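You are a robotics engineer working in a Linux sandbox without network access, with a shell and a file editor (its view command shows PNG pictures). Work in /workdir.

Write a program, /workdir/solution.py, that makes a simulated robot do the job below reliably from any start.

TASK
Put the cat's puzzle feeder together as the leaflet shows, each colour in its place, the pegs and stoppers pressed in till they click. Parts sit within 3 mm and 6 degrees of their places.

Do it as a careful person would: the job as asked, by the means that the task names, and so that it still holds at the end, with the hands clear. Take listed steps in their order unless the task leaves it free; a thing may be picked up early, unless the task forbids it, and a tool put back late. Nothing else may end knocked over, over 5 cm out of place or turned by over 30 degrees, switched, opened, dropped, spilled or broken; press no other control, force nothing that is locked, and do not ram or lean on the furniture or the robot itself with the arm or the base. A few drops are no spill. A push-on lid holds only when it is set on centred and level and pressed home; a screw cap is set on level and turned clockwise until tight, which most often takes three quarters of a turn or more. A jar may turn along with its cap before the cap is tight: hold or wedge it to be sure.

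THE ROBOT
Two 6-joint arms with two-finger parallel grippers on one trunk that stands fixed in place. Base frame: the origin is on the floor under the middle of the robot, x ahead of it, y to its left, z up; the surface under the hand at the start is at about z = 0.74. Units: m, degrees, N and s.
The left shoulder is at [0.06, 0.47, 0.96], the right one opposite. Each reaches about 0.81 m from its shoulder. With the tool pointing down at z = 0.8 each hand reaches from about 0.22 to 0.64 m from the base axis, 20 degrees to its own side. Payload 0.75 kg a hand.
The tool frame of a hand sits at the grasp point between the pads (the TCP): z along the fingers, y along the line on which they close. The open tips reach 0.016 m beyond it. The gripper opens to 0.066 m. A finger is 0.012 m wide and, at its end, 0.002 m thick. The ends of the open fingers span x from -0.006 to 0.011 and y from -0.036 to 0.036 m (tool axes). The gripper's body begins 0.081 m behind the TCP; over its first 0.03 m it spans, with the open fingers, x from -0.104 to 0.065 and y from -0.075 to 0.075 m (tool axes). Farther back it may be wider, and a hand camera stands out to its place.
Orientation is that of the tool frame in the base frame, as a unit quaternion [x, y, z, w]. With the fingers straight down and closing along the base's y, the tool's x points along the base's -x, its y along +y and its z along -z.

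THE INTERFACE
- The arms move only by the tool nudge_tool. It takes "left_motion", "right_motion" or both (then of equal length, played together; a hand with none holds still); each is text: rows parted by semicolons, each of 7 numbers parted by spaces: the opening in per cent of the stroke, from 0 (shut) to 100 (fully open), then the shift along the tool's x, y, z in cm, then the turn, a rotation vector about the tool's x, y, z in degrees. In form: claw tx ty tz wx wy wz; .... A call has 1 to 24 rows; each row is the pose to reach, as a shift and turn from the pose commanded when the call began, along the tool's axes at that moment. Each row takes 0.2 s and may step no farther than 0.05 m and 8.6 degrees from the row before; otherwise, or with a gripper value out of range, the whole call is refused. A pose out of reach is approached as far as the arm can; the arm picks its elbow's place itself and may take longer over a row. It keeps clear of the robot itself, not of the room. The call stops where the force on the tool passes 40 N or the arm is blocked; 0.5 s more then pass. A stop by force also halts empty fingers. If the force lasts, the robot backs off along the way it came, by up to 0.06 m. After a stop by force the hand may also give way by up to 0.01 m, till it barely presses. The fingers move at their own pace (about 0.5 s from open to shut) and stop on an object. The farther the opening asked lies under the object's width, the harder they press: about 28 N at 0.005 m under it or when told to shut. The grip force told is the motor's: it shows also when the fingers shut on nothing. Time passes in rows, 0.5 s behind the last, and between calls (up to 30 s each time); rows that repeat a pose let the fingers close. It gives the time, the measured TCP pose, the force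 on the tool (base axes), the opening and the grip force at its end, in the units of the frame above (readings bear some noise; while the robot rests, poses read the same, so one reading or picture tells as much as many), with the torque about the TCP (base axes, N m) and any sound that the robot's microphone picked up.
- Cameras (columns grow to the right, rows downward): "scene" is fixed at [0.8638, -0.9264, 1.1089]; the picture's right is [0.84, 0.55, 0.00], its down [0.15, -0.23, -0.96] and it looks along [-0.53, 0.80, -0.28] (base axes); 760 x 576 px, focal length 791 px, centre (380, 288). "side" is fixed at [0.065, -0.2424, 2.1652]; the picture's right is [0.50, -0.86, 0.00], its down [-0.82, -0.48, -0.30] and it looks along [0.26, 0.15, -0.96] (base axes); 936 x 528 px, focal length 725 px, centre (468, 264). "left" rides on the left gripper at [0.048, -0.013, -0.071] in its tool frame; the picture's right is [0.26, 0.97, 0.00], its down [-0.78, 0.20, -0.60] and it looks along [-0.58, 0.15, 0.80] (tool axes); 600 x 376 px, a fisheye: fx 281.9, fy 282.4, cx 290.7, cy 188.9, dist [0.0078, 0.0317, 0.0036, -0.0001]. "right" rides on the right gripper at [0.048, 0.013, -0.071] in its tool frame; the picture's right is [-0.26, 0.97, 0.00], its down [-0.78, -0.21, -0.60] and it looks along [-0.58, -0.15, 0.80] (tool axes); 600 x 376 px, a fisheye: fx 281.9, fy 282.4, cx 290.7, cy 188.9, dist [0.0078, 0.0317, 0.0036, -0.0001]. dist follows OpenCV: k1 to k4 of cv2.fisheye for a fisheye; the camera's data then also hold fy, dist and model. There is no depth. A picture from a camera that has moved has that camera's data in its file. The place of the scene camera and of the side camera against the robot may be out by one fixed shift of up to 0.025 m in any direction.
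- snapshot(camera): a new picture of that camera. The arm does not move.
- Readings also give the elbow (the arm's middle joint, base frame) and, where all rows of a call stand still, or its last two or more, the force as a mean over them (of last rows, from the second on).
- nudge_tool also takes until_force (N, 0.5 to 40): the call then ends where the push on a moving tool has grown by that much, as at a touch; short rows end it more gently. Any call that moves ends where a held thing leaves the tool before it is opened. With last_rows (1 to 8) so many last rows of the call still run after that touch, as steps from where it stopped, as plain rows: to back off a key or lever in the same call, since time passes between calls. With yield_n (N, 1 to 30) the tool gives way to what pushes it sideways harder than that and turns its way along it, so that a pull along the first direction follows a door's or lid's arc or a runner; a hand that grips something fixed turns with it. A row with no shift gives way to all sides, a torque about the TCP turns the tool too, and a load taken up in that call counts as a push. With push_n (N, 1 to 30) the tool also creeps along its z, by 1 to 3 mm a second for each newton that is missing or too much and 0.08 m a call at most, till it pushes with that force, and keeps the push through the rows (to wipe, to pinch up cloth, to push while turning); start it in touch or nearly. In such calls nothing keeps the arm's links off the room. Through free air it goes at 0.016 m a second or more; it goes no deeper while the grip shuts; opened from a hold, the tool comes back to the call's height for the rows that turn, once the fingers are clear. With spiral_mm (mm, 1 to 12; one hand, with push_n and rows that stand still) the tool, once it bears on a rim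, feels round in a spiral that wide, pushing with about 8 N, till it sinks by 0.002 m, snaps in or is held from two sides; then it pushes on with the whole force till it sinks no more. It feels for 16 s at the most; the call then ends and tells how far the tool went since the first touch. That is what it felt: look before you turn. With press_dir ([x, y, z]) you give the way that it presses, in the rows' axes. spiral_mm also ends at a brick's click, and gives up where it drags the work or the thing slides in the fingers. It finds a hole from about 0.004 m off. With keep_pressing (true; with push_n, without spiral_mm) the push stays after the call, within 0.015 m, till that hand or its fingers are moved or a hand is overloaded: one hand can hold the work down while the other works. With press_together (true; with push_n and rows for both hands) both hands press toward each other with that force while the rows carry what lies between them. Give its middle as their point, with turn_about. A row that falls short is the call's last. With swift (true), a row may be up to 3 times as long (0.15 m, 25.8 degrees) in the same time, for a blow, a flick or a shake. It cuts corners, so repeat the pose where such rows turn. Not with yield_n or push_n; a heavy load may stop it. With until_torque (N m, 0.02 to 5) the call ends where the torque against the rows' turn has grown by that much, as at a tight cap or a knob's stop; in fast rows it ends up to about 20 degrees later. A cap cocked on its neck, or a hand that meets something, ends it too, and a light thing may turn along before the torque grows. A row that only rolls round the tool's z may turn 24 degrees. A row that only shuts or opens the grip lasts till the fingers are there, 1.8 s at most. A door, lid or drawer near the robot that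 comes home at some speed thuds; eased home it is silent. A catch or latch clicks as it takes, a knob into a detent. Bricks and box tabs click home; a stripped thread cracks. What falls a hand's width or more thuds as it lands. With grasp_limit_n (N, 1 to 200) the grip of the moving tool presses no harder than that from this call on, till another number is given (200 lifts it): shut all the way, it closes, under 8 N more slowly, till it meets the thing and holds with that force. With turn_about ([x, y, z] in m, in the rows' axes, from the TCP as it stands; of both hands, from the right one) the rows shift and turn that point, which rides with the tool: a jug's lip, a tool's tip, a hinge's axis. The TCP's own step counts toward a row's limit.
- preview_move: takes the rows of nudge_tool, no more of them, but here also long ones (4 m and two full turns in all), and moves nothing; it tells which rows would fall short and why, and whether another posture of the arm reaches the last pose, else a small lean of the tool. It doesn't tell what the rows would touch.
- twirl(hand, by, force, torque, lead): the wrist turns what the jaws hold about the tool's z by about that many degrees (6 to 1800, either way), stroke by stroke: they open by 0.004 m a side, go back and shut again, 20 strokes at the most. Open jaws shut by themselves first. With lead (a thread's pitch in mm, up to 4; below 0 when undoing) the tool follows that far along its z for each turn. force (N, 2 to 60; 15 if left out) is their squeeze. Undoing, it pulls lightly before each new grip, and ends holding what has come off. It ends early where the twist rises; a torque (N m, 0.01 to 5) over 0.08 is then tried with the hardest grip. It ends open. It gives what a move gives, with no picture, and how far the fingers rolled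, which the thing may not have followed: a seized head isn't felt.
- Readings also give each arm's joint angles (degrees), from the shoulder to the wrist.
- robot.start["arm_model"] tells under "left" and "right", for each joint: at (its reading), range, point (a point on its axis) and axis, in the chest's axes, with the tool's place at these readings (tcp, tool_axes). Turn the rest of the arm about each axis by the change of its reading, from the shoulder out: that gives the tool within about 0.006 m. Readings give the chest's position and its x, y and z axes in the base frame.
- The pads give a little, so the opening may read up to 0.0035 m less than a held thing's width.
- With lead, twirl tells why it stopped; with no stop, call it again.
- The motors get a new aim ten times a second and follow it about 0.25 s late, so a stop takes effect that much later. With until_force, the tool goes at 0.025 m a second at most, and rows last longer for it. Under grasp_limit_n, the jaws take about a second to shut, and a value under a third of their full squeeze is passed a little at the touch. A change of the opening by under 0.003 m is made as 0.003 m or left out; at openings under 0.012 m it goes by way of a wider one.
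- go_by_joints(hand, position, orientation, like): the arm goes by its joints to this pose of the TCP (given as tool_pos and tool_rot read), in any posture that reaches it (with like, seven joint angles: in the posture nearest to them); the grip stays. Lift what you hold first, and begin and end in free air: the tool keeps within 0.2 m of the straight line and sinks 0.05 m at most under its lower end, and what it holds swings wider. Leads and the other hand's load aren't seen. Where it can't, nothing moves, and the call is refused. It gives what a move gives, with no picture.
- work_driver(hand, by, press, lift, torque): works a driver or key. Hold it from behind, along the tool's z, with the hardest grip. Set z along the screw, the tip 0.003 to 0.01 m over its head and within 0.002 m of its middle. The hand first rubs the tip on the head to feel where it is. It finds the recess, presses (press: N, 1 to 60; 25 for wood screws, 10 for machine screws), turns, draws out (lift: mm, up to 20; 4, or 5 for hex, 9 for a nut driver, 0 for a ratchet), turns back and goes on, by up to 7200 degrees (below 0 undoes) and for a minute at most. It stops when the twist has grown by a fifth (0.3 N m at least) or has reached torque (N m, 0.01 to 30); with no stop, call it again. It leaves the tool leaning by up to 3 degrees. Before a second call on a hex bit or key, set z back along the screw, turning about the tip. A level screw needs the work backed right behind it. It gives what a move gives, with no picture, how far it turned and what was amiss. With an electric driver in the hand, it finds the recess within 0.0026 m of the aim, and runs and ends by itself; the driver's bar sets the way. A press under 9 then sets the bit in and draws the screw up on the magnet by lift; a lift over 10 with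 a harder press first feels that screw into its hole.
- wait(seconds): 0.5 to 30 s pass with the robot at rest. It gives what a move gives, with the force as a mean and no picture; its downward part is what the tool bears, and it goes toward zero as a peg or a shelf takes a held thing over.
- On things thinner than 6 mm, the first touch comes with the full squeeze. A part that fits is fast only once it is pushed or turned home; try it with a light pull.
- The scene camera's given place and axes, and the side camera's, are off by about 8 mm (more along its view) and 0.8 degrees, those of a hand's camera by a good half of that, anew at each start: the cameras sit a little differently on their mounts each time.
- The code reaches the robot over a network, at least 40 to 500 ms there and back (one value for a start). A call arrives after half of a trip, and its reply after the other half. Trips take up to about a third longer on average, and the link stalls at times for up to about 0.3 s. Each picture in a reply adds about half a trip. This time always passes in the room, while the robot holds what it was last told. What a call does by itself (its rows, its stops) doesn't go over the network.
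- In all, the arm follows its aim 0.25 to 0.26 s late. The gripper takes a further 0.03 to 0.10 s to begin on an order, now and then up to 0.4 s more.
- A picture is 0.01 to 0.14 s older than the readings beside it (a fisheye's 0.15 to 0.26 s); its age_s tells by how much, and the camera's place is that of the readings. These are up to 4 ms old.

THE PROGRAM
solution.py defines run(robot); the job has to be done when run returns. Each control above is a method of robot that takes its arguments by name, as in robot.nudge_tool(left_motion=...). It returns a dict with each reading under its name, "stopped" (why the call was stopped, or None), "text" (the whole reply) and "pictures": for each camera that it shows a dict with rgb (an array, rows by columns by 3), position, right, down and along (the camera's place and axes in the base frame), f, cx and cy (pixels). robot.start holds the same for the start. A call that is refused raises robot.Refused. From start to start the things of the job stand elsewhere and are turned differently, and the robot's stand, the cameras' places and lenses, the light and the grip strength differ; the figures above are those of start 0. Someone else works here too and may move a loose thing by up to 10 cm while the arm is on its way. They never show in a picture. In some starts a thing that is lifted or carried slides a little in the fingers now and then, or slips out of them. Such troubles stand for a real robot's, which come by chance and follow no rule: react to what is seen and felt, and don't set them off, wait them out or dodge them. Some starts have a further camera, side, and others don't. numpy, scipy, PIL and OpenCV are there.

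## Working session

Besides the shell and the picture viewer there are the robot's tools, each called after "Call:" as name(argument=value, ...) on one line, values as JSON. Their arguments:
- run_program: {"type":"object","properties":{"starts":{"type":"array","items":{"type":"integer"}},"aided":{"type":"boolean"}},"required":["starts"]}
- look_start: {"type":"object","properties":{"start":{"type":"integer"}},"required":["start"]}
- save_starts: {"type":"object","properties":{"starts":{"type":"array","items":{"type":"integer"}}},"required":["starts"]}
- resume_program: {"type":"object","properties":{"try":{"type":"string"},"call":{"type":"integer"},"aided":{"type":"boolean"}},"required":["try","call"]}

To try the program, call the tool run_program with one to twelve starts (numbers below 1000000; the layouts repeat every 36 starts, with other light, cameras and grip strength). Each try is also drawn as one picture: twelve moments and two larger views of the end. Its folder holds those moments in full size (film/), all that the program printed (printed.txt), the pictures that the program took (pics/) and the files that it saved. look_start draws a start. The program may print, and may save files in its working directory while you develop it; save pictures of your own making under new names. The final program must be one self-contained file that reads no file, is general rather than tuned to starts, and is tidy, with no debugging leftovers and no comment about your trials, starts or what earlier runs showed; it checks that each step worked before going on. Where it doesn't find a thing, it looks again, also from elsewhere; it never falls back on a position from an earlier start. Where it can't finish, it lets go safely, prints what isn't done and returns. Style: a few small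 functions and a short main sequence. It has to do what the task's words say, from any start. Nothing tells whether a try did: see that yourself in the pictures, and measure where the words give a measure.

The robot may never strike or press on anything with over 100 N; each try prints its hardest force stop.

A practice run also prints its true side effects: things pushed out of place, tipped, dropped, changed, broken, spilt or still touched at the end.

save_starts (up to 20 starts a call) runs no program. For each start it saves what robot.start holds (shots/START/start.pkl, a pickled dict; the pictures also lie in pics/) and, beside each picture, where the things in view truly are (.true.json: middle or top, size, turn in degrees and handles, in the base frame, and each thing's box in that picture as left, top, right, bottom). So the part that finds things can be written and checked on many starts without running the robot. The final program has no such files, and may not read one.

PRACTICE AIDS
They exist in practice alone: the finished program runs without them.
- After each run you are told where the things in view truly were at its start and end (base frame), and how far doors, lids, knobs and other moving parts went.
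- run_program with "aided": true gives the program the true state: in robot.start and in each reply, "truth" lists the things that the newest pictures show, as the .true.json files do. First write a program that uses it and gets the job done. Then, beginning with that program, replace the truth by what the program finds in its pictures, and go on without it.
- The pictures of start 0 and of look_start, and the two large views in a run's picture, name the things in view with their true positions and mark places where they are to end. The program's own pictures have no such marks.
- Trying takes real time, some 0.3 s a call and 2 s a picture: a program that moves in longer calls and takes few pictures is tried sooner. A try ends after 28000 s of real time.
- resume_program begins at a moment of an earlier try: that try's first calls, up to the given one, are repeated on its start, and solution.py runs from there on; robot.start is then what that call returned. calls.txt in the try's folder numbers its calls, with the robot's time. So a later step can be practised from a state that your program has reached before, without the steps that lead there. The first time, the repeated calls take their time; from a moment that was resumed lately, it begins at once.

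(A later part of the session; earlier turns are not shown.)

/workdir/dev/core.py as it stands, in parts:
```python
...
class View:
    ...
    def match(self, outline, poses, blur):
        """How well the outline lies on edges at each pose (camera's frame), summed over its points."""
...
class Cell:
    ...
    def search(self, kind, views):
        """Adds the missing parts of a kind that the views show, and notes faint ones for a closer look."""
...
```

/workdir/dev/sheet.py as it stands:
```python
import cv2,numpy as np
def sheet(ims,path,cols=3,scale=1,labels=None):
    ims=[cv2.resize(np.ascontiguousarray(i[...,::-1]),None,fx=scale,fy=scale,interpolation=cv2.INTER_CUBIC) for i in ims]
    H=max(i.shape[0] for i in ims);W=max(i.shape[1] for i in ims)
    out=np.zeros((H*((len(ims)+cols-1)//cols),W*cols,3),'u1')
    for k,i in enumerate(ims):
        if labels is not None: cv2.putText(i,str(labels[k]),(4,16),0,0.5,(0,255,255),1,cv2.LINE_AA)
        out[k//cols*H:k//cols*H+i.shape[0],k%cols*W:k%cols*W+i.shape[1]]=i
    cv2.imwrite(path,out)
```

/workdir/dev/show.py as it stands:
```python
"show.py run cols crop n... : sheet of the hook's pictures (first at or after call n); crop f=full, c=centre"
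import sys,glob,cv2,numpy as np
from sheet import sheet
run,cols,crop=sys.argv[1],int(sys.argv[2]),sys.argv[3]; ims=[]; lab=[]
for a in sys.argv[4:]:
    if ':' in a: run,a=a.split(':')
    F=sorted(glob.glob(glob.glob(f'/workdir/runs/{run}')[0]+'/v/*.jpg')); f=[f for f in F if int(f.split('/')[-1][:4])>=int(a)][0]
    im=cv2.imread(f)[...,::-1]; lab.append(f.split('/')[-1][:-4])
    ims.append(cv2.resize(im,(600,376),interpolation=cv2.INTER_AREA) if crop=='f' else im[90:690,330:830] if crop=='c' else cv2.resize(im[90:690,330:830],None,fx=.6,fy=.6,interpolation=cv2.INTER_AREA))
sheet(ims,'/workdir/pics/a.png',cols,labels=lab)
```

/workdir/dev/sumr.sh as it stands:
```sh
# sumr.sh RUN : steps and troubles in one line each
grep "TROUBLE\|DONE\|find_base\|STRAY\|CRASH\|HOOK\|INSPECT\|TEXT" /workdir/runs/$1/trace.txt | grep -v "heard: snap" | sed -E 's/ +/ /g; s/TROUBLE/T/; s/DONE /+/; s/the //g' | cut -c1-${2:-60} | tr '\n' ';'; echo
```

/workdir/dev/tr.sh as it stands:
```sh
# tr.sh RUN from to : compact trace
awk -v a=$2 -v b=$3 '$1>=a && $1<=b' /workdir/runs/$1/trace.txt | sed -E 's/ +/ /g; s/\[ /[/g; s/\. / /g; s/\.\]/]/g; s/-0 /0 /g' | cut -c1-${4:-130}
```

```bash
cd /workdir/dev; for s in 253 254 267 274 280 282 287 276; do echo "== $s"; sh sumr.sh 018_start$s 44 | cut -c1-1500; done; ls ../runs/018_start287; cat ../runs/018_start287/*.txt | grep -i -A5 "side eff" | head -20
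```

```text
== 253
 70 +post 26; 103 +post 33; 128 +drum 25; 159 +stopper 31; 254 +stopper 95; 304 +tall peg 50; 354 +tall peg 50; 392 +tall peg 38; 441 +short peg 49; 447 T short peg isn't where it was; 490 +short peg 49; 526 +short peg 36; 567 +fence 41; 608 +fence 41; 664 +fence 56; 690 +well 26; 737 +well 47; 785 +well 48; 831 +red cover 46; 855 +yellow cover 24; 880 +blue cover 25; 880 INSPECT;
== 254
 71 +post 27; 127 +post 56; 192 +drum 65; 199 T stopper isn't where it was; 213 T stopper isn't where it was; 278 +stopper 86; 323 +stopper 45; 351 +tall peg 28; 377 +tall peg 26; 427 +tall peg 50; 458 +short peg 31; 485 +short peg 27; 493 TEXT stopped in row 1 (right hand): for; 495 T stopped in row 1 (right hand): force ; 504 TEXT stopped in row 1 (right hand): for; 506 T stopped in row 1 (right hand): force ; 557 +short peg 72; 582 +fence 25; 607 +fence 25; 632 +fence 25; 657 +well 25; 683 +well 26; 709 +well 26; 732 +red cover 23; 755 +yellow cover 23; 780 +blue cover 25; 780 INSPECT;
== 267
 82 +post 25; 131 +post 49; 165 +drum 34; 239 +stopper 74; 283 +stopper 44; 334 +tall peg 51; 387 +tall peg 53; 397 T fingers missed tall peg; 432 +tall peg 45; 481 +short peg 49; 488 T short peg isn't where it was; 544 +short peg 63; 584 +short peg 40; 623 +fence 39; 663 +fence 40; 709 +fence 46; 758 +well 49; 808 +well 50; 857 +well 49; 904 +red cover 47; 952 +yellow cover 48;1001 +blue cover 49;1001 INSPECT;
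== 274
 95 +post 25; 144 +post 49; 170 +drum 26; 232 +stopper 62; 283 +stopper 51; 311 +tall peg 28; 359 +tall peg 48; 369 T fingers missed tall peg; 422 +tall peg 63; 463 +short peg 41; 517 +short peg 54; 549 +short peg 32; 589 +fence 40; 627 +fence 38; 654 +fence 27; 680 +well 26; 727 +well 47; 774 +well 47; 826 +red cover 52; 850 +yellow cover 24; 900 +blue cover 50; 900 INSPECT;
== 280
 620 T it didn't stay in place; 669 +post 49; 718 +post 49; 747 +drum 29; 803 +stopper 56; 884 T no stopper was found; 969 +stopper 166;1022 +tall peg 53;1070 +tall peg 48;1097 +tall peg 27;1161 +short peg 64;1204 +short peg 43;1257 +short peg 53;1289 +fence 32;1314 +fence 25;1339 +fence 25;1388 +well 49;1415 +well 27;1441 +well 26;1464 +red cover 23;1488 +yellow cover 24;1513 +blue cover 25;1513 INSPECT;
== 282
 78 +post 26; 104 +post 26; 130 +drum 26; 162 +stopper 32; 192 +stopper 30; 233 +tall peg 41; 262 T stopped (right hand): held thing left; 264 +tall peg 31; 314 +tall peg 50; 377 +short peg 63; 420 +short peg 43; 431 T fingers missed short peg; 449 T fingers missed short peg; 510 +short peg 90; 543 +fence 33; 570 +fence 27; 597 +fence 27; 625 +well 28; 650 +well 25; 675 +well 25; 698 +red cover 23; 723 +yellow cover 25; 747 +blue cover 24; 747 INSPECT;
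== 287
 70 +post 26; 97 +post 27; 126 +drum 29; 154 +stopper 28; 185 +stopper 31; 214 +tall peg 29; 264 +tall peg 50; 305 +tall peg 41; 344 +short peg 39; 392 TEXT right tool went since first touch:; 415 TEXT right tool went since first touch:; 444 TEXT right tool went since first touch:; 464 +short peg 120; 505 TEXT right tool went since first touch:; 635 TEXT left tool went since first touch: ; 652 TEXT left tool went since first touch: ; 675 TEXT left tool went since first touch: ; 780 TEXT right tool went since first touch:; 809 TEXT right tool went since first touch:; 838 TEXT right tool went since first touch:; 846 T short peg won't go in; 848 look [12. 56.] [ 30. 182.] STRAY base m; 848 T base or mat has moved; 849 find_base; 852 look [147. 33.] [152. 272.] STRAY base ; 908 +short peg 444; 948 TEXT right hand out of reach, approache; 965 TEXT right hand out of reach, approache; 982 TEXT right hand out of reach, approache; 984 T fence won't go in;1017 TEXT right tool went since first touch:;1034 TEXT right tool went since first touch:;1051 TEXT right tool went since first touch:;1053 T fence won't go in;1086 TEXT right tool went since first touch:;1124 +fence 216;1149 +fence 25;1176 +fence 27;1206 +well 30;1233 +well 27;1260 +well 27;1284 +red cover 24;1308 +yellow cover 24;1331 +blue cover 23;1331 INSPECT;
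== 276
 39 T blue cover isn't where it was; 53 T blue cover isn't where it was; 88 T blue cover isn't where it was; 218 T blue cover isn't where it was; 378 T blue cover isn't where it was; 459 T it didn't stay in place; 500 TEXT left tool went since first touch: ; 507 +post 48; 532 +post 25; 562 +drum 30; 621 +stopper 59; 666 +stopper 45; 718 +tall peg 52; 765 +tall peg 47; 813 +tall peg 48; 871 TEXT right tool went since first touch:;1007 +short peg 194;1055 +short peg 48;1108 +short peg 53;1133 +fence 25;1158 +fence 25;1183 +fence 25;1209 +well 26;1236 +well 27;1262 +well 26;1288 +red cover 26;1313 +yellow cover 25;1344 T blue cover isn't where it was;1423 T no blue cover was found;1500 T no blue cover was found;1577 T no blue cover was found;1654 T no blue cover was found;1731 T no blue cover was found;1808 T no blue cover was found;1883 T no blue cover was found;1956 T no blue cover was found;2033 T no blue cover was found;
calls.txt
film
film.png
log.pkl
pics
printed.txt
solution.py
trace.txt
v
```

```bash
cd /workdir/dev; sh tr.sh 018_start287 908 1125 140 | grep -v " at \[.*\] \[.*\] F" | cut -c1-140; sh tr.sh 018_start287 917 952; sh tr.sh 018_start287 996 1020
```

```text
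 908 DONE short peg 444
 908 ===== fence [56 -52 8]
 908 plan fence [243.6 -84.7 20.3] up [0 0 1] right w6 o22 lean 25 c1.2 doubt 0.0 (False,)
 910 recheck 0.74 [1 0.4]
 915 closed w5.0 miss [0.1 -0.1 0.2 0 0.1 0 ]
 917 grip 58/113 w4.9 [0.1 0 0 -0.2 0 0 ] slid -0.05 reg 153/161
 917 place GOAL [-51.5 -59.3 8 ] cost 2.8 rest 0.0 lean 25 q [48 64 38 21 66 -64]
 919 grip 40/108 w4.9 [-0.1 -0.2 0 0.7 0 -0.2] slid 0.02 reg 312/324
 922 grip 32/108 w5.0 [0 0.1 0 -0.3 0 0 ] slid 0.03 reg 296/312
 929 grip 42/102 w4.9 [0.1 0 0 0.1 0.1 -0.4] slid 0.03 reg 230/238
 936 grip 26/107 w4.9 [0.1 0.1 0 -0.4 0 0.5] slid -0.01 reg 292/306
 943 grip 31/105 w4.9 [-0.1 -0.1 0 0.4 0 -0.3] slid 0.04 reg 256/266
 947 seek
 948 TEXT right hand out of reach, approached as far as the arm can: row 2 (row 2: joint 2 at its end (1 is at the shoulder); short by 0.0 m
 953 grip 30/106 w5.0 [0 0 -0.1 -0.1 -0.1 0 ] slid 0.02 reg 217/224
 960 grip 39/107 w4.9 [0 0 0 0.2 0 0.1] slid -0.00 reg 233/243
 964 seek
 965 TEXT right hand out of reach, approached as far as the arm can: row 2 (row 2: joint 2 at its end (1 is at the shoulder); short by 0.0 m
 970 grip 34/105 w5.0 [0 0 0 -0.1 0 -0.3] slid 0.08 reg 217/221
 977 grip 36/107 w4.9 [0 0 0 0.1 -0.1 0.3] slid 0.04 reg 222/230
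 981 seek
 982 TEXT right hand out of reach, approached as far as the arm can: row 2 (row 2: joint 2 at its end (1 is at the shoulder); short by 0.0 m
 984 TROUBLE the fence won't go in
 984 recover
 986 look [6 300] [11 303] base moved [0.5 0.8 0 ]
 986 grip 38/110 w5.0 [0 -0.1 0 0.2 0 0 ] slid 0.05 reg 306/314
 986 place rack [244 -85 0] cost 0.9 rest 8.1 lean 25 q [30 48 71 9 84 -153]
 988 grip 32/104 w4.9 [0 0.1 0.1 -0.2 0.2 -0.1] slid 0.01 reg 156/165
 991 grip 53/109 w4.9 [0 0 -0.1 -0.3 -0.2 0.3] slid -0.04 reg 129/134
 998 grip 49/112 w4.9 [-0.1 0 0 0.4 0 0.1] slid 0.02 reg 134/140
1005 grip 31/106 w4.9 [0.1 0 0.1 0.3 0.5 0.2] slid 0.11 reg 131/137
1012 grip 51/111 w4.9 [-0.1 0 0 0.4 -0.1 0.1] slid -0.01 reg 130/137
1016 seek
1017 TEXT the right tool went since the first touch: [-0.0043, -0.0032, -0.0008]
1022 grip 48/109 w5.0 [0.1 0 0 -0.4 0.2 -0.4] slid -0.01 reg 132/135
1029 grip 66/114 w4.9 [-0.1 0 0 0.3 -0.2 0.4] slid 0.01 reg 132/137
1033 seek
1034 TEXT the right tool went since the first touch: [-0.0036, -0.0009, -0.0009]
1039 grip 40/110 w4.9 [0 0 0.1 0.3 -0.7 -0.3] slid 0.11 reg 131/135
1046 grip 60/116 w4.9 [0 0.1 0.1 0.2 0 -0.1] slid -0.02 reg 129/135
1050 seek
1051 TEXT the right tool went since the first touch: [0.0014, -0.0029, 0.0]
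1053 TROUBLE the fence won't go in
1053 recover
1055 look [100 51] [102 61] base moved [-1.1 1.3 0.5]
1055 grip 77/120 w5.0 [0 -0.1 0 0.2 0 0.1] slid -0.04 reg 151/163
1055 place rack [244 -85 0] cost 0.9 rest 7.9 lean 25 q [30 47 72 9 83 -154]
1057 grip 68/115 w4.9 [0 0 0 -0.1 0 -0.2] slid 0.06 reg 153/163
1060 grip 65/116 w4.9 [0 0 0 0 0 0.1] slid 0.06 reg 128/133
1067 grip 61/115 w4.9 [0.1 0.1 0 -0.1 0 -0.1] slid -0.01 reg 130/137
1074 grip 58/116 w4.9 [0 0 0 0 0 0] slid -0.09 reg 131/138
1081 grip 62/116 w4.9 [0 0 0 0 0 -0] slid -0.11 reg 131/137
1085 seek
1086 TEXT the right tool went since the first touch: [-0.0021, -0.0002, -0.0065] | stopped in row 2 (right hand): it sank and bears again, o
1096 let_go w4.9
1099 recheck 0.76 [0.6 0.6]
1099 plan fence [244.2 -84.4 20.2] up [0 0 1] right w6 o22 lean 25 c1.2 doubt 0.8 (False,)
1101 recheck 0.79 [0.1 0 ]
1106 closed w5.0 miss [0.3 0 1.4 -0.2 -0.1 -0.1]
1108 grip 93/110 w4.9 [-0.2 0 -0.1 0.1 0 0.2] slid 0.01 reg 146/164
1108 place GOAL [-48.8 -59 8 ] cost 3.5 rest 0.0 lean 25 q [48 63 39 21 65 -65]
1110 grip 86/109 w4.9 [-0.1 0 0 0.2 0 -0.3] slid 0.03 reg 307/315
1113 grip 68/108 w4.9 [0.2 0 0 -0.1 0.2 -0.1] slid 0.05 reg 209/212
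1121 let_go w4.9
1124 recheck 0.66 [0.3 0.1]
1124 DONE fence 216
1124 ===== fence [94 -52 8]
1124 plan fence [336.2 -84.9 20 ] up [0 0 1] right w6 o22 lean -20 c0.0 doubt 0.0 (False,)
 917 grip 58/113 w4.9 [0.1 0 0 -0.2 0 0 ] slid -0.05 reg 153/161
 917 place GOAL [-51.5 -59.3 8 ] cost 2.8 rest 0.0 lean 25 q [48 64 38 21 66 -64]
 919 grip 40/108 w4.9 [-0.1 -0.2 0 0.7 0 -0.2] slid 0.02 reg 312/324
 921 at [-1.8 0.5 16.3] [0.3 0.6 0 ] F [-10 -10 6]
 922 grip 32/108 w5.0 [0 0.1 0 -0.3 0 0 ] slid 0.03 reg 296/312
 924 at [-0.6 0.7 7 ] [-0.4 0.3 -0.2] F [-6 -7 7]
 926 at [-2.7 0.8 6.7] [-0.1 0.8 -0.1] F [-5 -5 12]
 928 at [0.6 -0.6 8.4] [-0.1 -0.1 0.1] F [9 9 -5]
 929 grip 42/102 w4.9 [0.1 0 0 0.1 0.1 -0.4] slid 0.03 reg 230/238
 931 at [-0.6 -0.3 5.3] [0.1 0.2 0.1] F [-14 -15 5]
 933 at [-2.4 0.8 5.1] [0 0.7 0 ] F [-7 -8 13]
 935 at [-2.5 0.6 13 ] [0.5 0.5 0 ] F [12 12 -4]
 936 grip 26/107 w4.9 [0.1 0.1 0 -0.4 0 0.5] slid -0.01 reg 292/306
 938 at [-0.9 -0.4 5.1] [-0.1 0.4 -0.3] F [-9 -10 7]
 940 at [-3.5 0 5.1] [0 1 -0.3] F [-7 -8 13]
 942 at [0.1 0.1 9.1] [-0.1 0 0.2] F [-12 -12 0]
 943 grip 31/105 w4.9 [-0.1 -0.1 0 0.4 0 -0.3] slid 0.04 reg 256/266
 945 at [0 0 5.4] [0 0.3 -0.2] F [-12 -13 6]
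 947 at [-1.5 0.2 5.1] [0 0.7 -0.2] F [-1 -2 12]
 947 seek
 948 TEXT right hand out of reach, approached as far as the arm can: row 2 (row 2: joint 2 at its end (1 is at the shoulder); shor
 950 at [0.2 -1.5 5.5] [0.3 1.4 0.7] F [-9 -11 0]
 952 at [0.9 -0.4 5.1] [-0.2 -0.2 0.2] F [-15 -17 2]
 997 at [-1.5 0.7 10.4] [0.3 0.2 0.1] F [4 2 -5]
 998 grip 49/112 w4.9 [-0.1 0 0 0.4 0 0.1] slid 0.02 reg 134/140
1000 at [-1 -0.8 2.4] [-0.3 0.2 -0.1] F [-7 -4 4]
1002 at [-1.3 -0.5 2.1] [-0.3 0.4 0 ] F [0 -1 14]
1004 at [-1.5 0.7 9.9] [0.3 0.2 0.1] F [3 1 -5]
1005 grip 31/106 w4.9 [0.1 0 0.1 0.3 0.5 0.2] slid 0.11 reg 131/137
1007 at [-0.8 -0.1 3.1] [0.2 0 -0.1] F [-8 -4 2]
1009 at [-1.3 0.4 1.9] [0.2 0.2 -0.1] F [-11 -6 12]
1011 at [-0.9 -0.3 9.1] [0 0.1 -0.1] F [-1 1 -7]
1012 grip 51/111 w4.9 [-0.1 0 0 0.4 -0.1 0.1] slid -0.01 reg 130/137
1014 at [-1.5 0.2 2.4] [0.1 0.1 0.1] F [-8 -5 4]
1016 at [-1.6 0.4 2 ] [0.1 0.2 0 ] F [3 2 15]
1016 seek
1017 TEXT the right tool went since the first touch: [-0.0043, -0.0032, -0.0008]
1019 at [0.4 -3.9 1.3] [0.5 1.1 -0.3] F [-3 -1 -1]
```

```bash
cd /workdir/dev; sh tr.sh 018_start282 240 266; sh tr.sh 018_start282 420 480 | grep -v " at \["; sh tr.sh 018_start267 387 412 | grep -v " at \["; sh tr.sh 018_start274 359 385| grep -v " at \["; sh tr.sh 018_start254 192 235| grep -v " at \["; sh tr.sh 018_start253 441 455; sh tr.sh 018_start267 481 496
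```

```text
 241 closed w16.0 miss [-0.1 -3.9 -8.9 0.1 0.3 -0.2]
 243 grip 59/106 w15.8 [0.9 0.2 1.1 -0.9 0.7 1 ] slid 0.33 reg 240/269
 243 place GOAL [133.5 69.5 22 ] cost 1.8 rest 0.0 lean 60 q [18 50 79 80 48 -116]
 245 grip 89/105 w15.8 [0 0.1 0.3 -0.2 -0.1 0.1] slid 0.01 reg 170/192
 247 at [1.9 -0.1 7.2] [-0.1 -0.4 0.1] F [0 -2 4]
 248 grip 93/105 w15.8 [0 0 0 0 0 -0.1] slid 0.03 reg 248/278
 250 at [1.1 -0.2 1.1] [0.1 -0.2 -0.1] F [-10 -5 5]
 252 at [-1.2 1 -3 ] [0.3 0.3 0.2] F [-11 -4 7]
 254 at [-3.4 2.2 -6.7] [0.7 0.7 0 ] F [-2 -1 7]
 256 at [-2.7 1.7 -7.3] [0.6 0.5 -0.2] F [3 2 8]
 258 at [-1 1.1 -8.9] [0.2 0.4 -0.3] F [-3 0 12]
 259 TEXT heard: snap | stopped (right hand): the held thing left the tool; the commanded pose is now the measured one
 262 at [9.3 -8.1 -36.7] [-1.6 -2.1 0.4] F [-2 -1 -0]
 262 TROUBLE stopped (right hand): the held thing left the tool; the commanded pose is now the measured one
 262 let_go w0.0
 264 DONE tall peg 31
 264 ===== tall peg [89 24 22]
 264 plan tall peg [59.2 -130 9.2] up [1 0 -0] right w18 o34 lean -2 c0.2 doubt 0.0 (False,)
 266 recheck 0.82 [0.7 0.2]
 420 DONE short peg 43
 420 ===== short peg [133 24 22]
 420 plan short peg [289.1 131.3 9 ] up [1 0 -0] right w10 o26 lean -15 c0.8 doubt 0.0 (False,)
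 424 recheck 0.70 [0.5 0.1]
 429 let_go w14.4
 431 TROUBLE the fingers missed the short peg
 431 recover
 435 survey 2 fe84 fe84 fe80 re87 ye81 bl82 we83 we82 we68 sh64 missing [] hints 0
 439 recheck 0.79 [0.8 19.1]
 439 plan short peg [289.5 130.6 9 ] up [1 0 -0] right w10 o26 lean -15 c0.8 doubt 0.4 (False,)
 442 recheck 0.72 [0.5 0.3]
 447 let_go w12.8
 449 TROUBLE the fingers missed the short peg
 449 recover
 453 survey 2 fe84 fe84 fe80 re87 ye81 bl82 we83 we82 we68 sh55 missing [] hints 0
 457 recheck 0.74 [0.6 17.8]
 457 plan short peg [293.9 133.5 9 ] up [1 0 -0] right w18 o34 lean -15 c0.3 doubt 0.8 (False,)
 460 recheck 0.68 [0.5 0.3]
 465 closed w16.5 miss [-0.1 0 -0.1 -0.3 0 0.1]
 467 grip 62/68 w16.5 [0.1 0 -0.1 0.1 0 -0.2] slid 0.00 reg 135/153
 467 place spot [481.5 -60 -3 ] cost 0.7 rest 4.0 lean -15 q [-10 31 109 20 45 66]
 469 grip 59/66 w16.5 [-0.2 0 0 0 0 0.1] slid -0.01 reg 35/35
 475 let_go w16.5
 478 recheck 0.70 [1.6 0.3]
 478 plan short peg [489.6 -61.5 -3 ] up [1 0 0] right w18 o34 lean 45 c0.0 doubt 0.8 (False,)
 387 DONE tall peg 53
 387 ===== tall peg [133 70 22]
 387 plan tall peg [238.3 -0.2 10.8] up [1 0 -0.1] right w18 o22 lean 33 c0.0 doubt 0.0 (False,)
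 390 recheck 0.64 [2.1 6.2]
 395 let_go w0.0
 397 TROUBLE the fingers missed the tall peg
 397 recover
 401 survey 2 fe80 fe79 fe74 re84 ye85 sh77 sh71 we82 we81 bl68 sh68 we68 ta88 missing [] hints 0
 401 plan tall peg [239 -5.9 10.6] up [1 0 -0] right w18 o22 lean 31 c0.0 doubt 0.4 (False,)
 403 recheck 0.80 [1.7 1.2]
 408 closed w16.6 miss [2.1 -0.5 -2 -0.2 0.3 0.2]
 410 grip 59/69 w16.6 [0 0 -0.1 -0.2 -0.1 -0.3] slid 0.02 reg 289/317
 410 place GOAL [-123.4 -26.4 22 ] cost 2.2 rest 0.0 lean -60 q [63 61 57 -78 30 -85]
 359 DONE tall peg 48
 359 ===== tall peg [45 70 22]
 359 plan tall peg [256.7 -4.4 9.9] up [1 0 0] right w18 o26 lean -1 c0.0 doubt 0.0 (False,)
 362 recheck 0.92 [1.3 0.5]
 367 let_go w0.0
 369 TROUBLE the fingers missed the tall peg
 369 recover
 373 survey 2 fe78 fe75 fe72 re78 ye83 bl78 sh81 sh79 sh71 we74 we71 we68 ta88 missing [] hints 0
 373 plan tall peg [256.9 -11.3 9 ] up [1 0 0] right w18 o26 lean 2 c0.0 doubt 0.4 (False,)
 375 recheck 0.79 [0.7 1.8]
 380 closed w16.5 miss [0.2 0.3 -0.2 -0.3 0.1 0.3]
 382 grip 71/100 w16.5 [0 0 -0.2 0 -0.1 -0.1] slid 0.00 reg 291/314
 382 place spot [486.2 113.8 -3 ] cost 0.4 rest 4.1 lean 0 q [-12 43 84 -1 52 124]
 385 grip 71/98 w16.5 [0 0.1 0.3 0 0 0 ] slid 0.02 reg 58/60
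 192 look [114 107] [154 107] base moved [0.8 0 0 ]
 192 recheck 0.76 [0.7 0.4]
 192 DONE drum 65
 192 ===== stopper [-135 60 93]
 192 plan stopper [-367.5 -43.1 6.8] up [1 0 0] left w21 o37 lean 0 c0.0 doubt 0.0 (False,)
 195 recheck 0.45 [0.1 0.9]
 199 recheck 0.48 [0.4 1.3]
 199 TROUBLE the stopper isn't where it was
 199 recover
 203 survey 4 fe84 fe83 fe82 re85 ye81 bl70 ta93 ta93 ta86 sh85 sh79 sh79 we81 we76 we71 st68 st50 missing [] hints 0
 207 recheck 0.60 [3.1 6.6]
 207 plan stopper [-366.8 -43.2 4.5] up [1 -0.1 -0.1] left w21 o37 lean 6 c0.0 doubt 0.4 (False,)
 209 recheck 0.00 [2.3 5.7]
 213 recheck 0.00 [2.3 5.7]
 213 TROUBLE the stopper isn't where it was
 213 recover
 217 survey 4 fe84 fe83 fe82 re85 ye81 bl70 ta93 ta93 ta86 sh85 sh79 sh79 we81 we76 we71 st68 st54 missing [] hints 0
 221 recheck 0.54 [1.3 4.1]
 221 plan stopper [-343.7 -108.5 6.8] up [1 0 -0] left w21 o37 lean 0 c0.0 doubt 0.8 (False,)
 223 recheck 0.50 [0.6 0.4]
 227 recheck 0.51 [0.1 0.1]
 234 closed w21.1 miss [-0.9 -0.2 1.1 0.1 -0.1 0.1]
 441 DONE short peg 49
 441 ===== short peg [133 24 22]
 441 plan short peg [207.3 -20.2 9.4] up [1 0 -0] right w10 o26 lean 1 c0.8 > left w18 o34 lean 29 c0.0 doubt 0.0 (False,)
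 443 recheck 0.06 [10.3 91.9]
 447 recheck 0.00 [10.7 4.6]
 447 TROUBLE the short peg isn't where it was
 447 recover
 451 survey 4 fe83 fe77 fe76 re86 ye90 bl74 we83 we83 we76 sh68 sh91 missing [] hints 0
 451 plan short peg [243.8 -17.3 11.7] up [1 0 -0] right w10 o26 lean -1 c0.8 > left w18 o34 lean -30 c0.0 doubt 0.4 (False,)
 453 recheck 0.69 [2.7 0.2]
 481 DONE short peg 49
 481 ===== short peg [133 24 22]
 481 plan short peg [406.2 8 10 ] up [1 0 0] right w18 o34 lean 13 c0.0 doubt 0.0 (False,)
 484 recheck 0.00 [3 2.9]
 488 recheck 0.00 [4.8 9.6]
 488 TROUBLE the short peg isn't where it was
 488 recover
 492 survey 4 fe80 fe79 fe74 re84 ye85 sh71 we82 we81 bl68 we68 sh75 missing [] hints 0
 492 plan short peg [415.6 -96.7 9.1] up [1 0 0] right w18 o34 lean -1 c0.0 doubt 0.4 (False,)
 494 recheck 0.76 [2.6 2.5]
```

```bash
cd /workdir/dev; export OMP_NUM_THREADS=1 OPENBLAS_NUM_THREADS=1; python show.py 018_start287 3 f 910 917 922 943 991 1005 1060 1108 1113
```

```text
(no output)
```

View /workdir/pics/a.png

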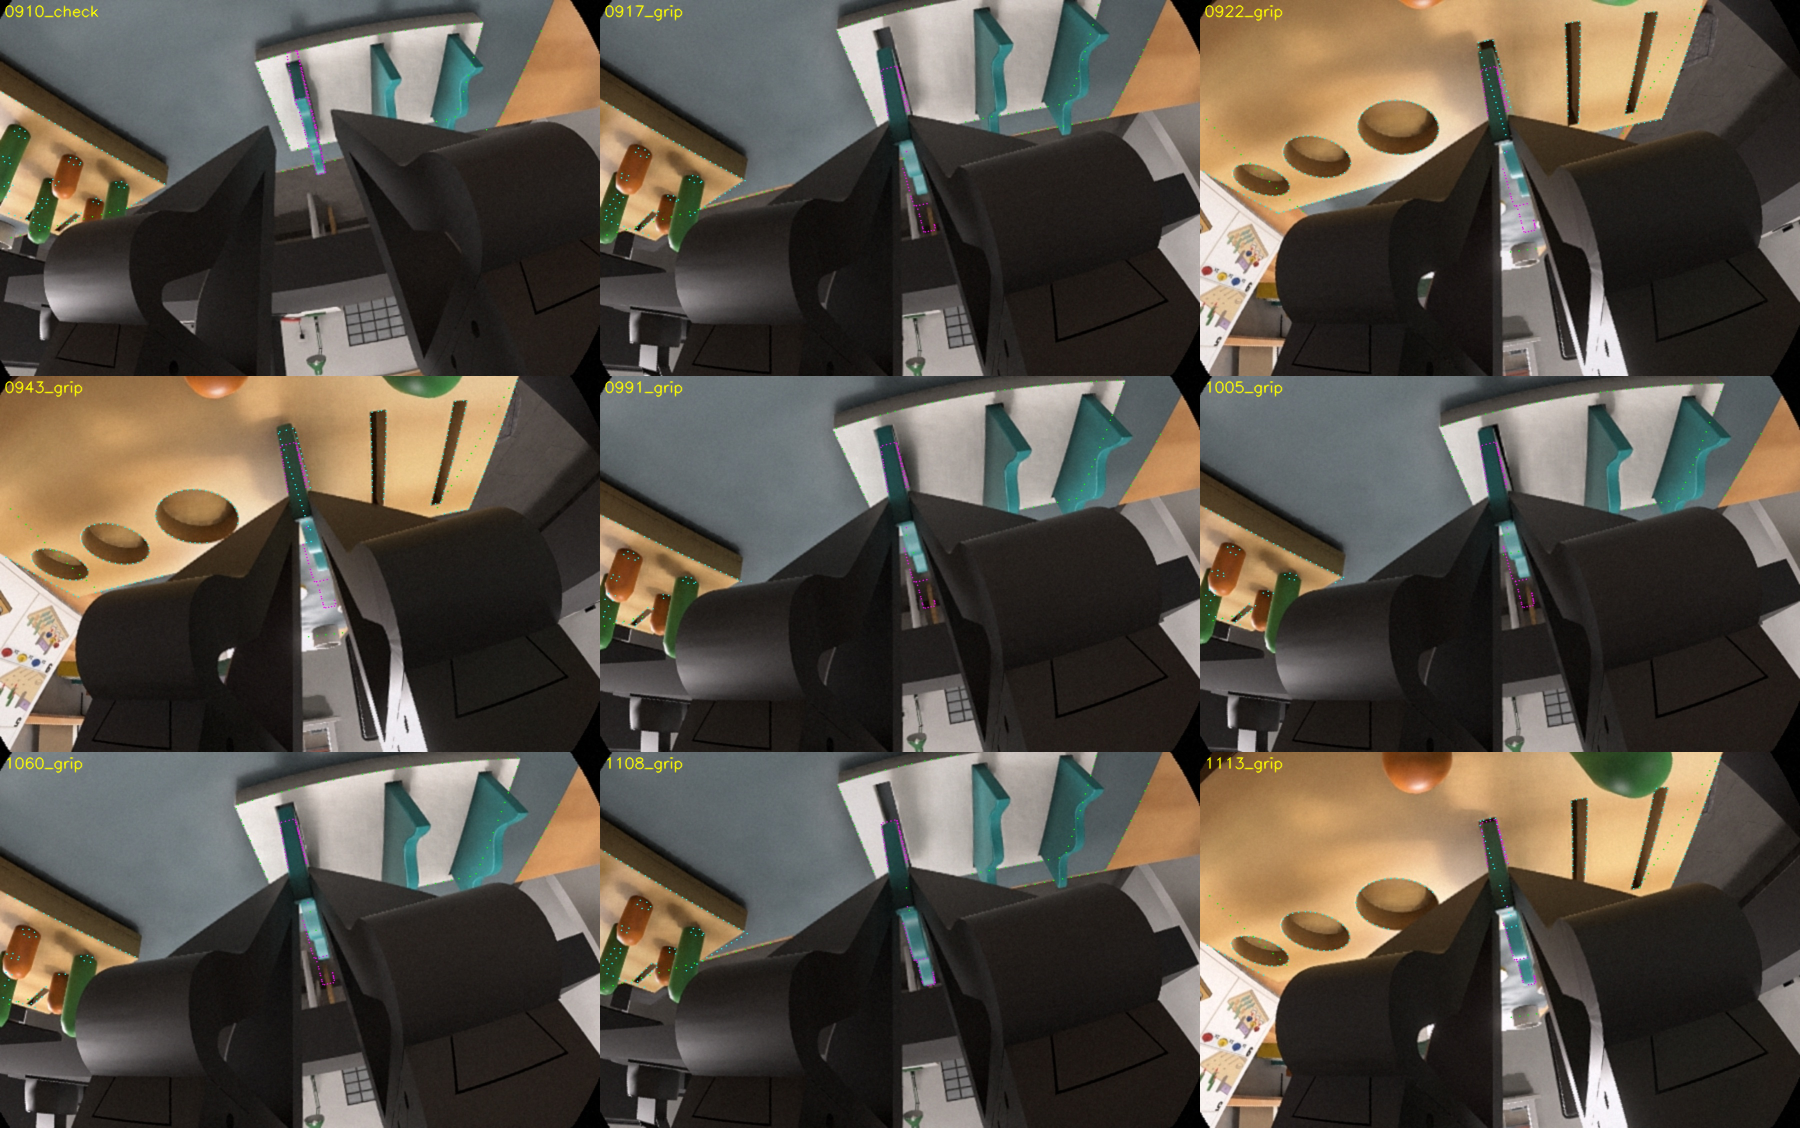

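```bash
cd /workdir/dev; export OMP_NUM_THREADS=1 OPENBLAS_NUM_THREADS=1; cat > gs.py <<'E'
import re,sys,glob
for f in sorted(sum((glob.glob(f'/workdir/runs/{a}/trace.txt') for a in sys.argv[1:]),[])):
    kind=None; G=[]
    for l in open(f):
        if l[5:10]=='plan ': kind=re.match(r'plan (.*?) \[',l[5:]).group(1); w=re.findall(r' w(\d+).*?lean (-?\d+) c([\d.]+)',l)[-1]
        m=re.search(r'grip (\d+)/(\d+).*slid (-?[\d.]+)',l)
        if m: G.append((int(l[:4]),int(m[1])/(int(m[2])+5)+max(0,float(m[3]))*(float(m[3])>.1)))
        if 'let_go' in l and G:
            if min(g for n,g in G)<.5: print(f.split('runs/')[1][:3]+f.split('start')[1][:-10].rjust(4),kind,w,' '.join('%d:%d'%(n,100*g) for n,g in G[:9]),'...'*(len(G)>9))
            G=[]
E
python gs.py '018*' '016*' | grep -v " 272 drum"
```

```text
016 216 short peg ('18', '-39', '0.0') 338:88 341:54 344:15 
016 217 stopper ('16', '36', '3.4') 163:6 165:15 
016 219 stopper ('23', '-36', '2.9') 191:39 193:39 
016 219 stopper ('21', '32', '0.0') 213:33 215:79 218:63 
016 219 tall peg ('18', '45', '0.0') 266:49 269:53 272:63 279:79 286:79 293:78 
016 219 tall peg ('18', '45', '0.0') 338:40 341:51 344:51 
016 219 tall peg ('20', '-21', '3.3') 383:7 386:4 
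016 219 short peg ('18', '-28', '0.0') 431:76 433:43 436:27 443:30 450:38 457:35 
016 219 short peg ('18', '44', '0.0') 567:34 570:76 573:80 
016 221 stopper ('21', '-7', '0.0') 141:47 143:43 
016 224 short peg ('10', '0', '0.8') 341:68 343:44 
016 224 short peg ('18', '45', '0.0') 361:45 364:62 367:73 
016 224 short peg ('18', '12', '0.0') 393:44 396:69 
016 224 red cover ('15', '12', '0.0') 703:52 706:42 709:41 716:50 
016 232 stopper ('16', '27', '3.4') 44:13 47:13 
016 232 short peg ('10', '20', '0.8') 421:74 424:38 
016 232 short peg ('18', '40', '0.0') 443:29 446:52 449:53 
016 240 stopper ('16', '32', '3.4') 202:9 205:8 
016 240 stopper ('14', '40', '0.0') 224:65 227:51 230:44 
016 244 tall peg ('18', '45', '0.0') 424:46 426:66 429:62 
018 253 stopper ('16', '34', '3.4') 169:14 171:2 
018 253 stopper ('14', '16', '0.0') 191:41 194:57 
018 254 drum ('38', '-3', '0.0') 175:47 178:67 181:66 
018 254 stopper ('21', '-40', '0.0') 288:49 291:51 
018 254 short peg ('18', '50', '0.0') 537:63 540:49 543:45 
018 257 stopper ('21', '45', '0.0') 225:50 228:41 231:44 
018 257 short peg ('18', '-34', '0.0') 451:86 454:72 457:8 464:9 477:5 490:4 
018 257 short peg ('18', '-34', '0.0') 525:78 528:78 531:22 538:20 551:27 564:25 
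018 257 well ('44', '-8', '0.0') 1766:44 1769:52 1772:49 1785:38 1798:48 1805:77 
018 267 stopper ('21', '-40', '0.0') 262:25 264:53 267:49 
018 267 tall peg ('18', '40', '0.0') 365:41 368:65 371:80 
018 267 fence ('6', '41', '1.2') 607:38 609:68 612:58 
018 274 drum ('38', '37', '0.0') 154:48 156:64 159:50 
018 274 stopper ('21', '45', '0.0') 205:18 208:66 211:71 218:62 
018 274 stopper ('21', '-40', '0.0') 248:42 251:59 
018 274 short peg ('18', '20', '0.0') 444:39 446:57 449:62 
018 274 short peg ('18', '42', '0.0') 527:43 530:86 533:86 
018 274 fence ('6', '45', '1.2') 611:54 613:11 616:23 
018 276 stopper ('26', '50', '0.8') 573:48 576:81 
018 276 stopper ('14', '40', '0.0') 599:52 602:37 605:45 
018 276 stopper ('14', '40', '0.0') 631:44 634:46 
018 276 tall peg ('18', '40', '0.0') 698:48 701:50 704:43 
018 276 tall peg ('18', '-1', '0.0') 727:49 730:62 
018 276 short peg ('18', '-30', '0.0') 822:53 824:81 827:46 840:34 853:29 866:28 882:21 895:12 908:13 
018 276 short peg ('18', '-4', '0.0') 966:72 969:14 
018 276 short peg ('18', '45', '0.0') 987:30 990:70 993:80 
018 276 short peg ('18', '45', '0.0') 1086:32 1089:70 1092:76 
018 282 short peg ('18', '45', '0.0') 488:39 491:52 494:84 
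018 287 short peg ('18', '43', '0.0') 354:38 357:47 360:51 373:62 380:59 387:65 403:74 410:76 426:71 ...
018 287 short peg ('18', '-39', '0.0') 473:68 476:71 479:13 486:14 493:16 500:17 516:24 529:21 542:20 
018 287 short peg ('18', '50', '0.0') 597:89 600:88 603:90 616:52 623:47 630:51 640:39 647:50 657:36 ...
018 287 short peg ('18', '40', '0.0') 730:68 733:66 736:64 749:72 762:71 775:72 791:69 804:58 820:63 ...
018 287 fence ('6', '25', '1.2') 917:49 919:35 922:28 929:39 936:23 943:28 953:27 960:34 970:30 ...
018 287 fence ('6', '-15', '0.0') 1158:75 1160:49 1163:53 
018 287 blue cover ('15', '12', '0.0') 1317:44 1319:68 1322:73 
```

```bash
cd /workdir/dev; cp -r ../src src018; cat sub.py; cat mk.sh; cat a3.py; cat tools.py | head -30; cat sheet.py
```

```text
def sub(f,*pairs):
    s=open('/workdir/src/'+f).read()
    for a,b in zip(pairs[::2],pairs[1::2]):
        assert s.count(a)==1,(f,a,s.count(a))
        s=s.replace(a,b)
    open('/workdir/src/'+f,'w').write(s)
def between(f,a,b,new):
    s=open('/workdir/src/'+f).read(); i=s.index(a); j=s.index(b,i) if b else len(s)
    open('/workdir/src/'+f,'w').write(s[:i]+new+s[j:])
P1,P2,P3,P4,P5,P6,P7,P8='p1_geometry.py p2_models.py p3_vision.py p4_arm.py p5_plan.py p6_cell.py p7_route.py p8_work.py'.split()
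cd /workdir; cat src/p*.py > dev/core.py
[ "$1" = sol ] && cat dev/core.py $2 dev/hook.py > solution.py
true
"replays the rechecks of stoppers, old against new"
from rp import *
import core016
from sheet import sheet
ims=[];lab=[]
def crop(v,shape,T):
    im=cv2.resize((255*(v.rgb/255)**.6).astype(np.uint8),None,fx=4,fy=4,interpolation=cv2.INTER_CUBIC); C=inv(v.pose)@T
    U=(v.project(carry(C,v.outline(shape,C,.012)[0]))+.5)*4-.5
    for u in U: cv2.circle(im,tuple(int(x) for x in u),2,(255,0,255),-1)
    return cv2.getRectSubPix(im,(260,260),tuple(map(float,(v.project(carry(C,shape.middle[None]))[0]+.5)*4)))
for name in sys.argv[2:]:
    R=Run(name); L=open(R.dir+'/trace.txt').read().split('\n')
    for k,l in enumerate(L):
        if l[5:].startswith('plan '+sys.argv[1]):
            n0=int(l[:4]); at=np.array(re.search(r'\[(.*?)\]',l).group(1).split(),float)/1e3
            nxt=[x for x in L[k:k+5] if 'recheck' in x]
            if not nxt: continue
            n=int(nxt[0][:4]); c=R.cell(n0); p=min(c.parts,key=lambda p:norm(p.centre-at)); v=R.view(c,n); c.rig.register(v,c.things())
            b=recheck(c,p,[v]); o=offset(p.kind,p.pose,b.pose); old=re.findall(r'[\d.]+',nxt[0][5:])
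            if abs(o[1]-float(old[2]))>7 or b.score<.5:
                print(name[-3:],n,'old',old,'new %.2f %.1f %.0f'%(b.score,o[0]*1e3,o[1]),b.pose[2,:3].round(1)); ims.append(crop(v,p.kind.shape,b.pose)); lab.append('%s %d'%(name[-3:],n))
sheet(ims,'/workdir/pics/a.png',6,labels=lab)
from core import *
from spy import load
from sheet import sheet
import time, json, glob, sys
np.set_printoptions(linewidth=200,precision=2,suppress=True)
def draw(v,items,scale=1.5,gap=.012):
    im=cv2.resize(v.rgb,None,fx=scale,fy=scale,interpolation=cv2.INTER_CUBIC)
    for shape,T,*col in items:
        C=inv(v.pose)@T
        for u in v.project(carry(C,v.outline(shape,C,gap)[0])):
            cv2.circle(im,tuple(int(x) for x in ((u+.5)*scale-.5)*16),13,col[0] if col else (255,0,255),-1,cv2.LINE_AA,4)
    return im
def truth(st):
    T={}
    for f in glob.glob(f'/workdir/shots/{st%36}/pics/*.true.json'):
        for t in json.load(open(f))['things']: T[(t['name'],tuple(t['centre']))]=t
    return list(T.values())
import cv2,numpy as np
def sheet(ims,path,cols=3,scale=1,labels=None):
    ims=[cv2.resize(np.ascontiguousarray(i[...,::-1]),None,fx=scale,fy=scale,interpolation=cv2.INTER_CUBIC) for i in ims]
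    H=max(i.shape[0] for i in ims);W=max(i.shape[1] for i in ims)
    out=np.zeros((H*((len(ims)+cols-1)//cols),W*cols,3),'u1')
    for k,i in enumerate(ims):
        if labels is not None: cv2.putText(i,str(labels[k]),(4,16),0,0.5,(0,255,255),1,cv2.LINE_AA)
        out[k//cols*H:k//cols*H+i.shape[0],k%cols*W:k%cols*W+i.shape[1]]=i
    cv2.imwrite(path,out)
```

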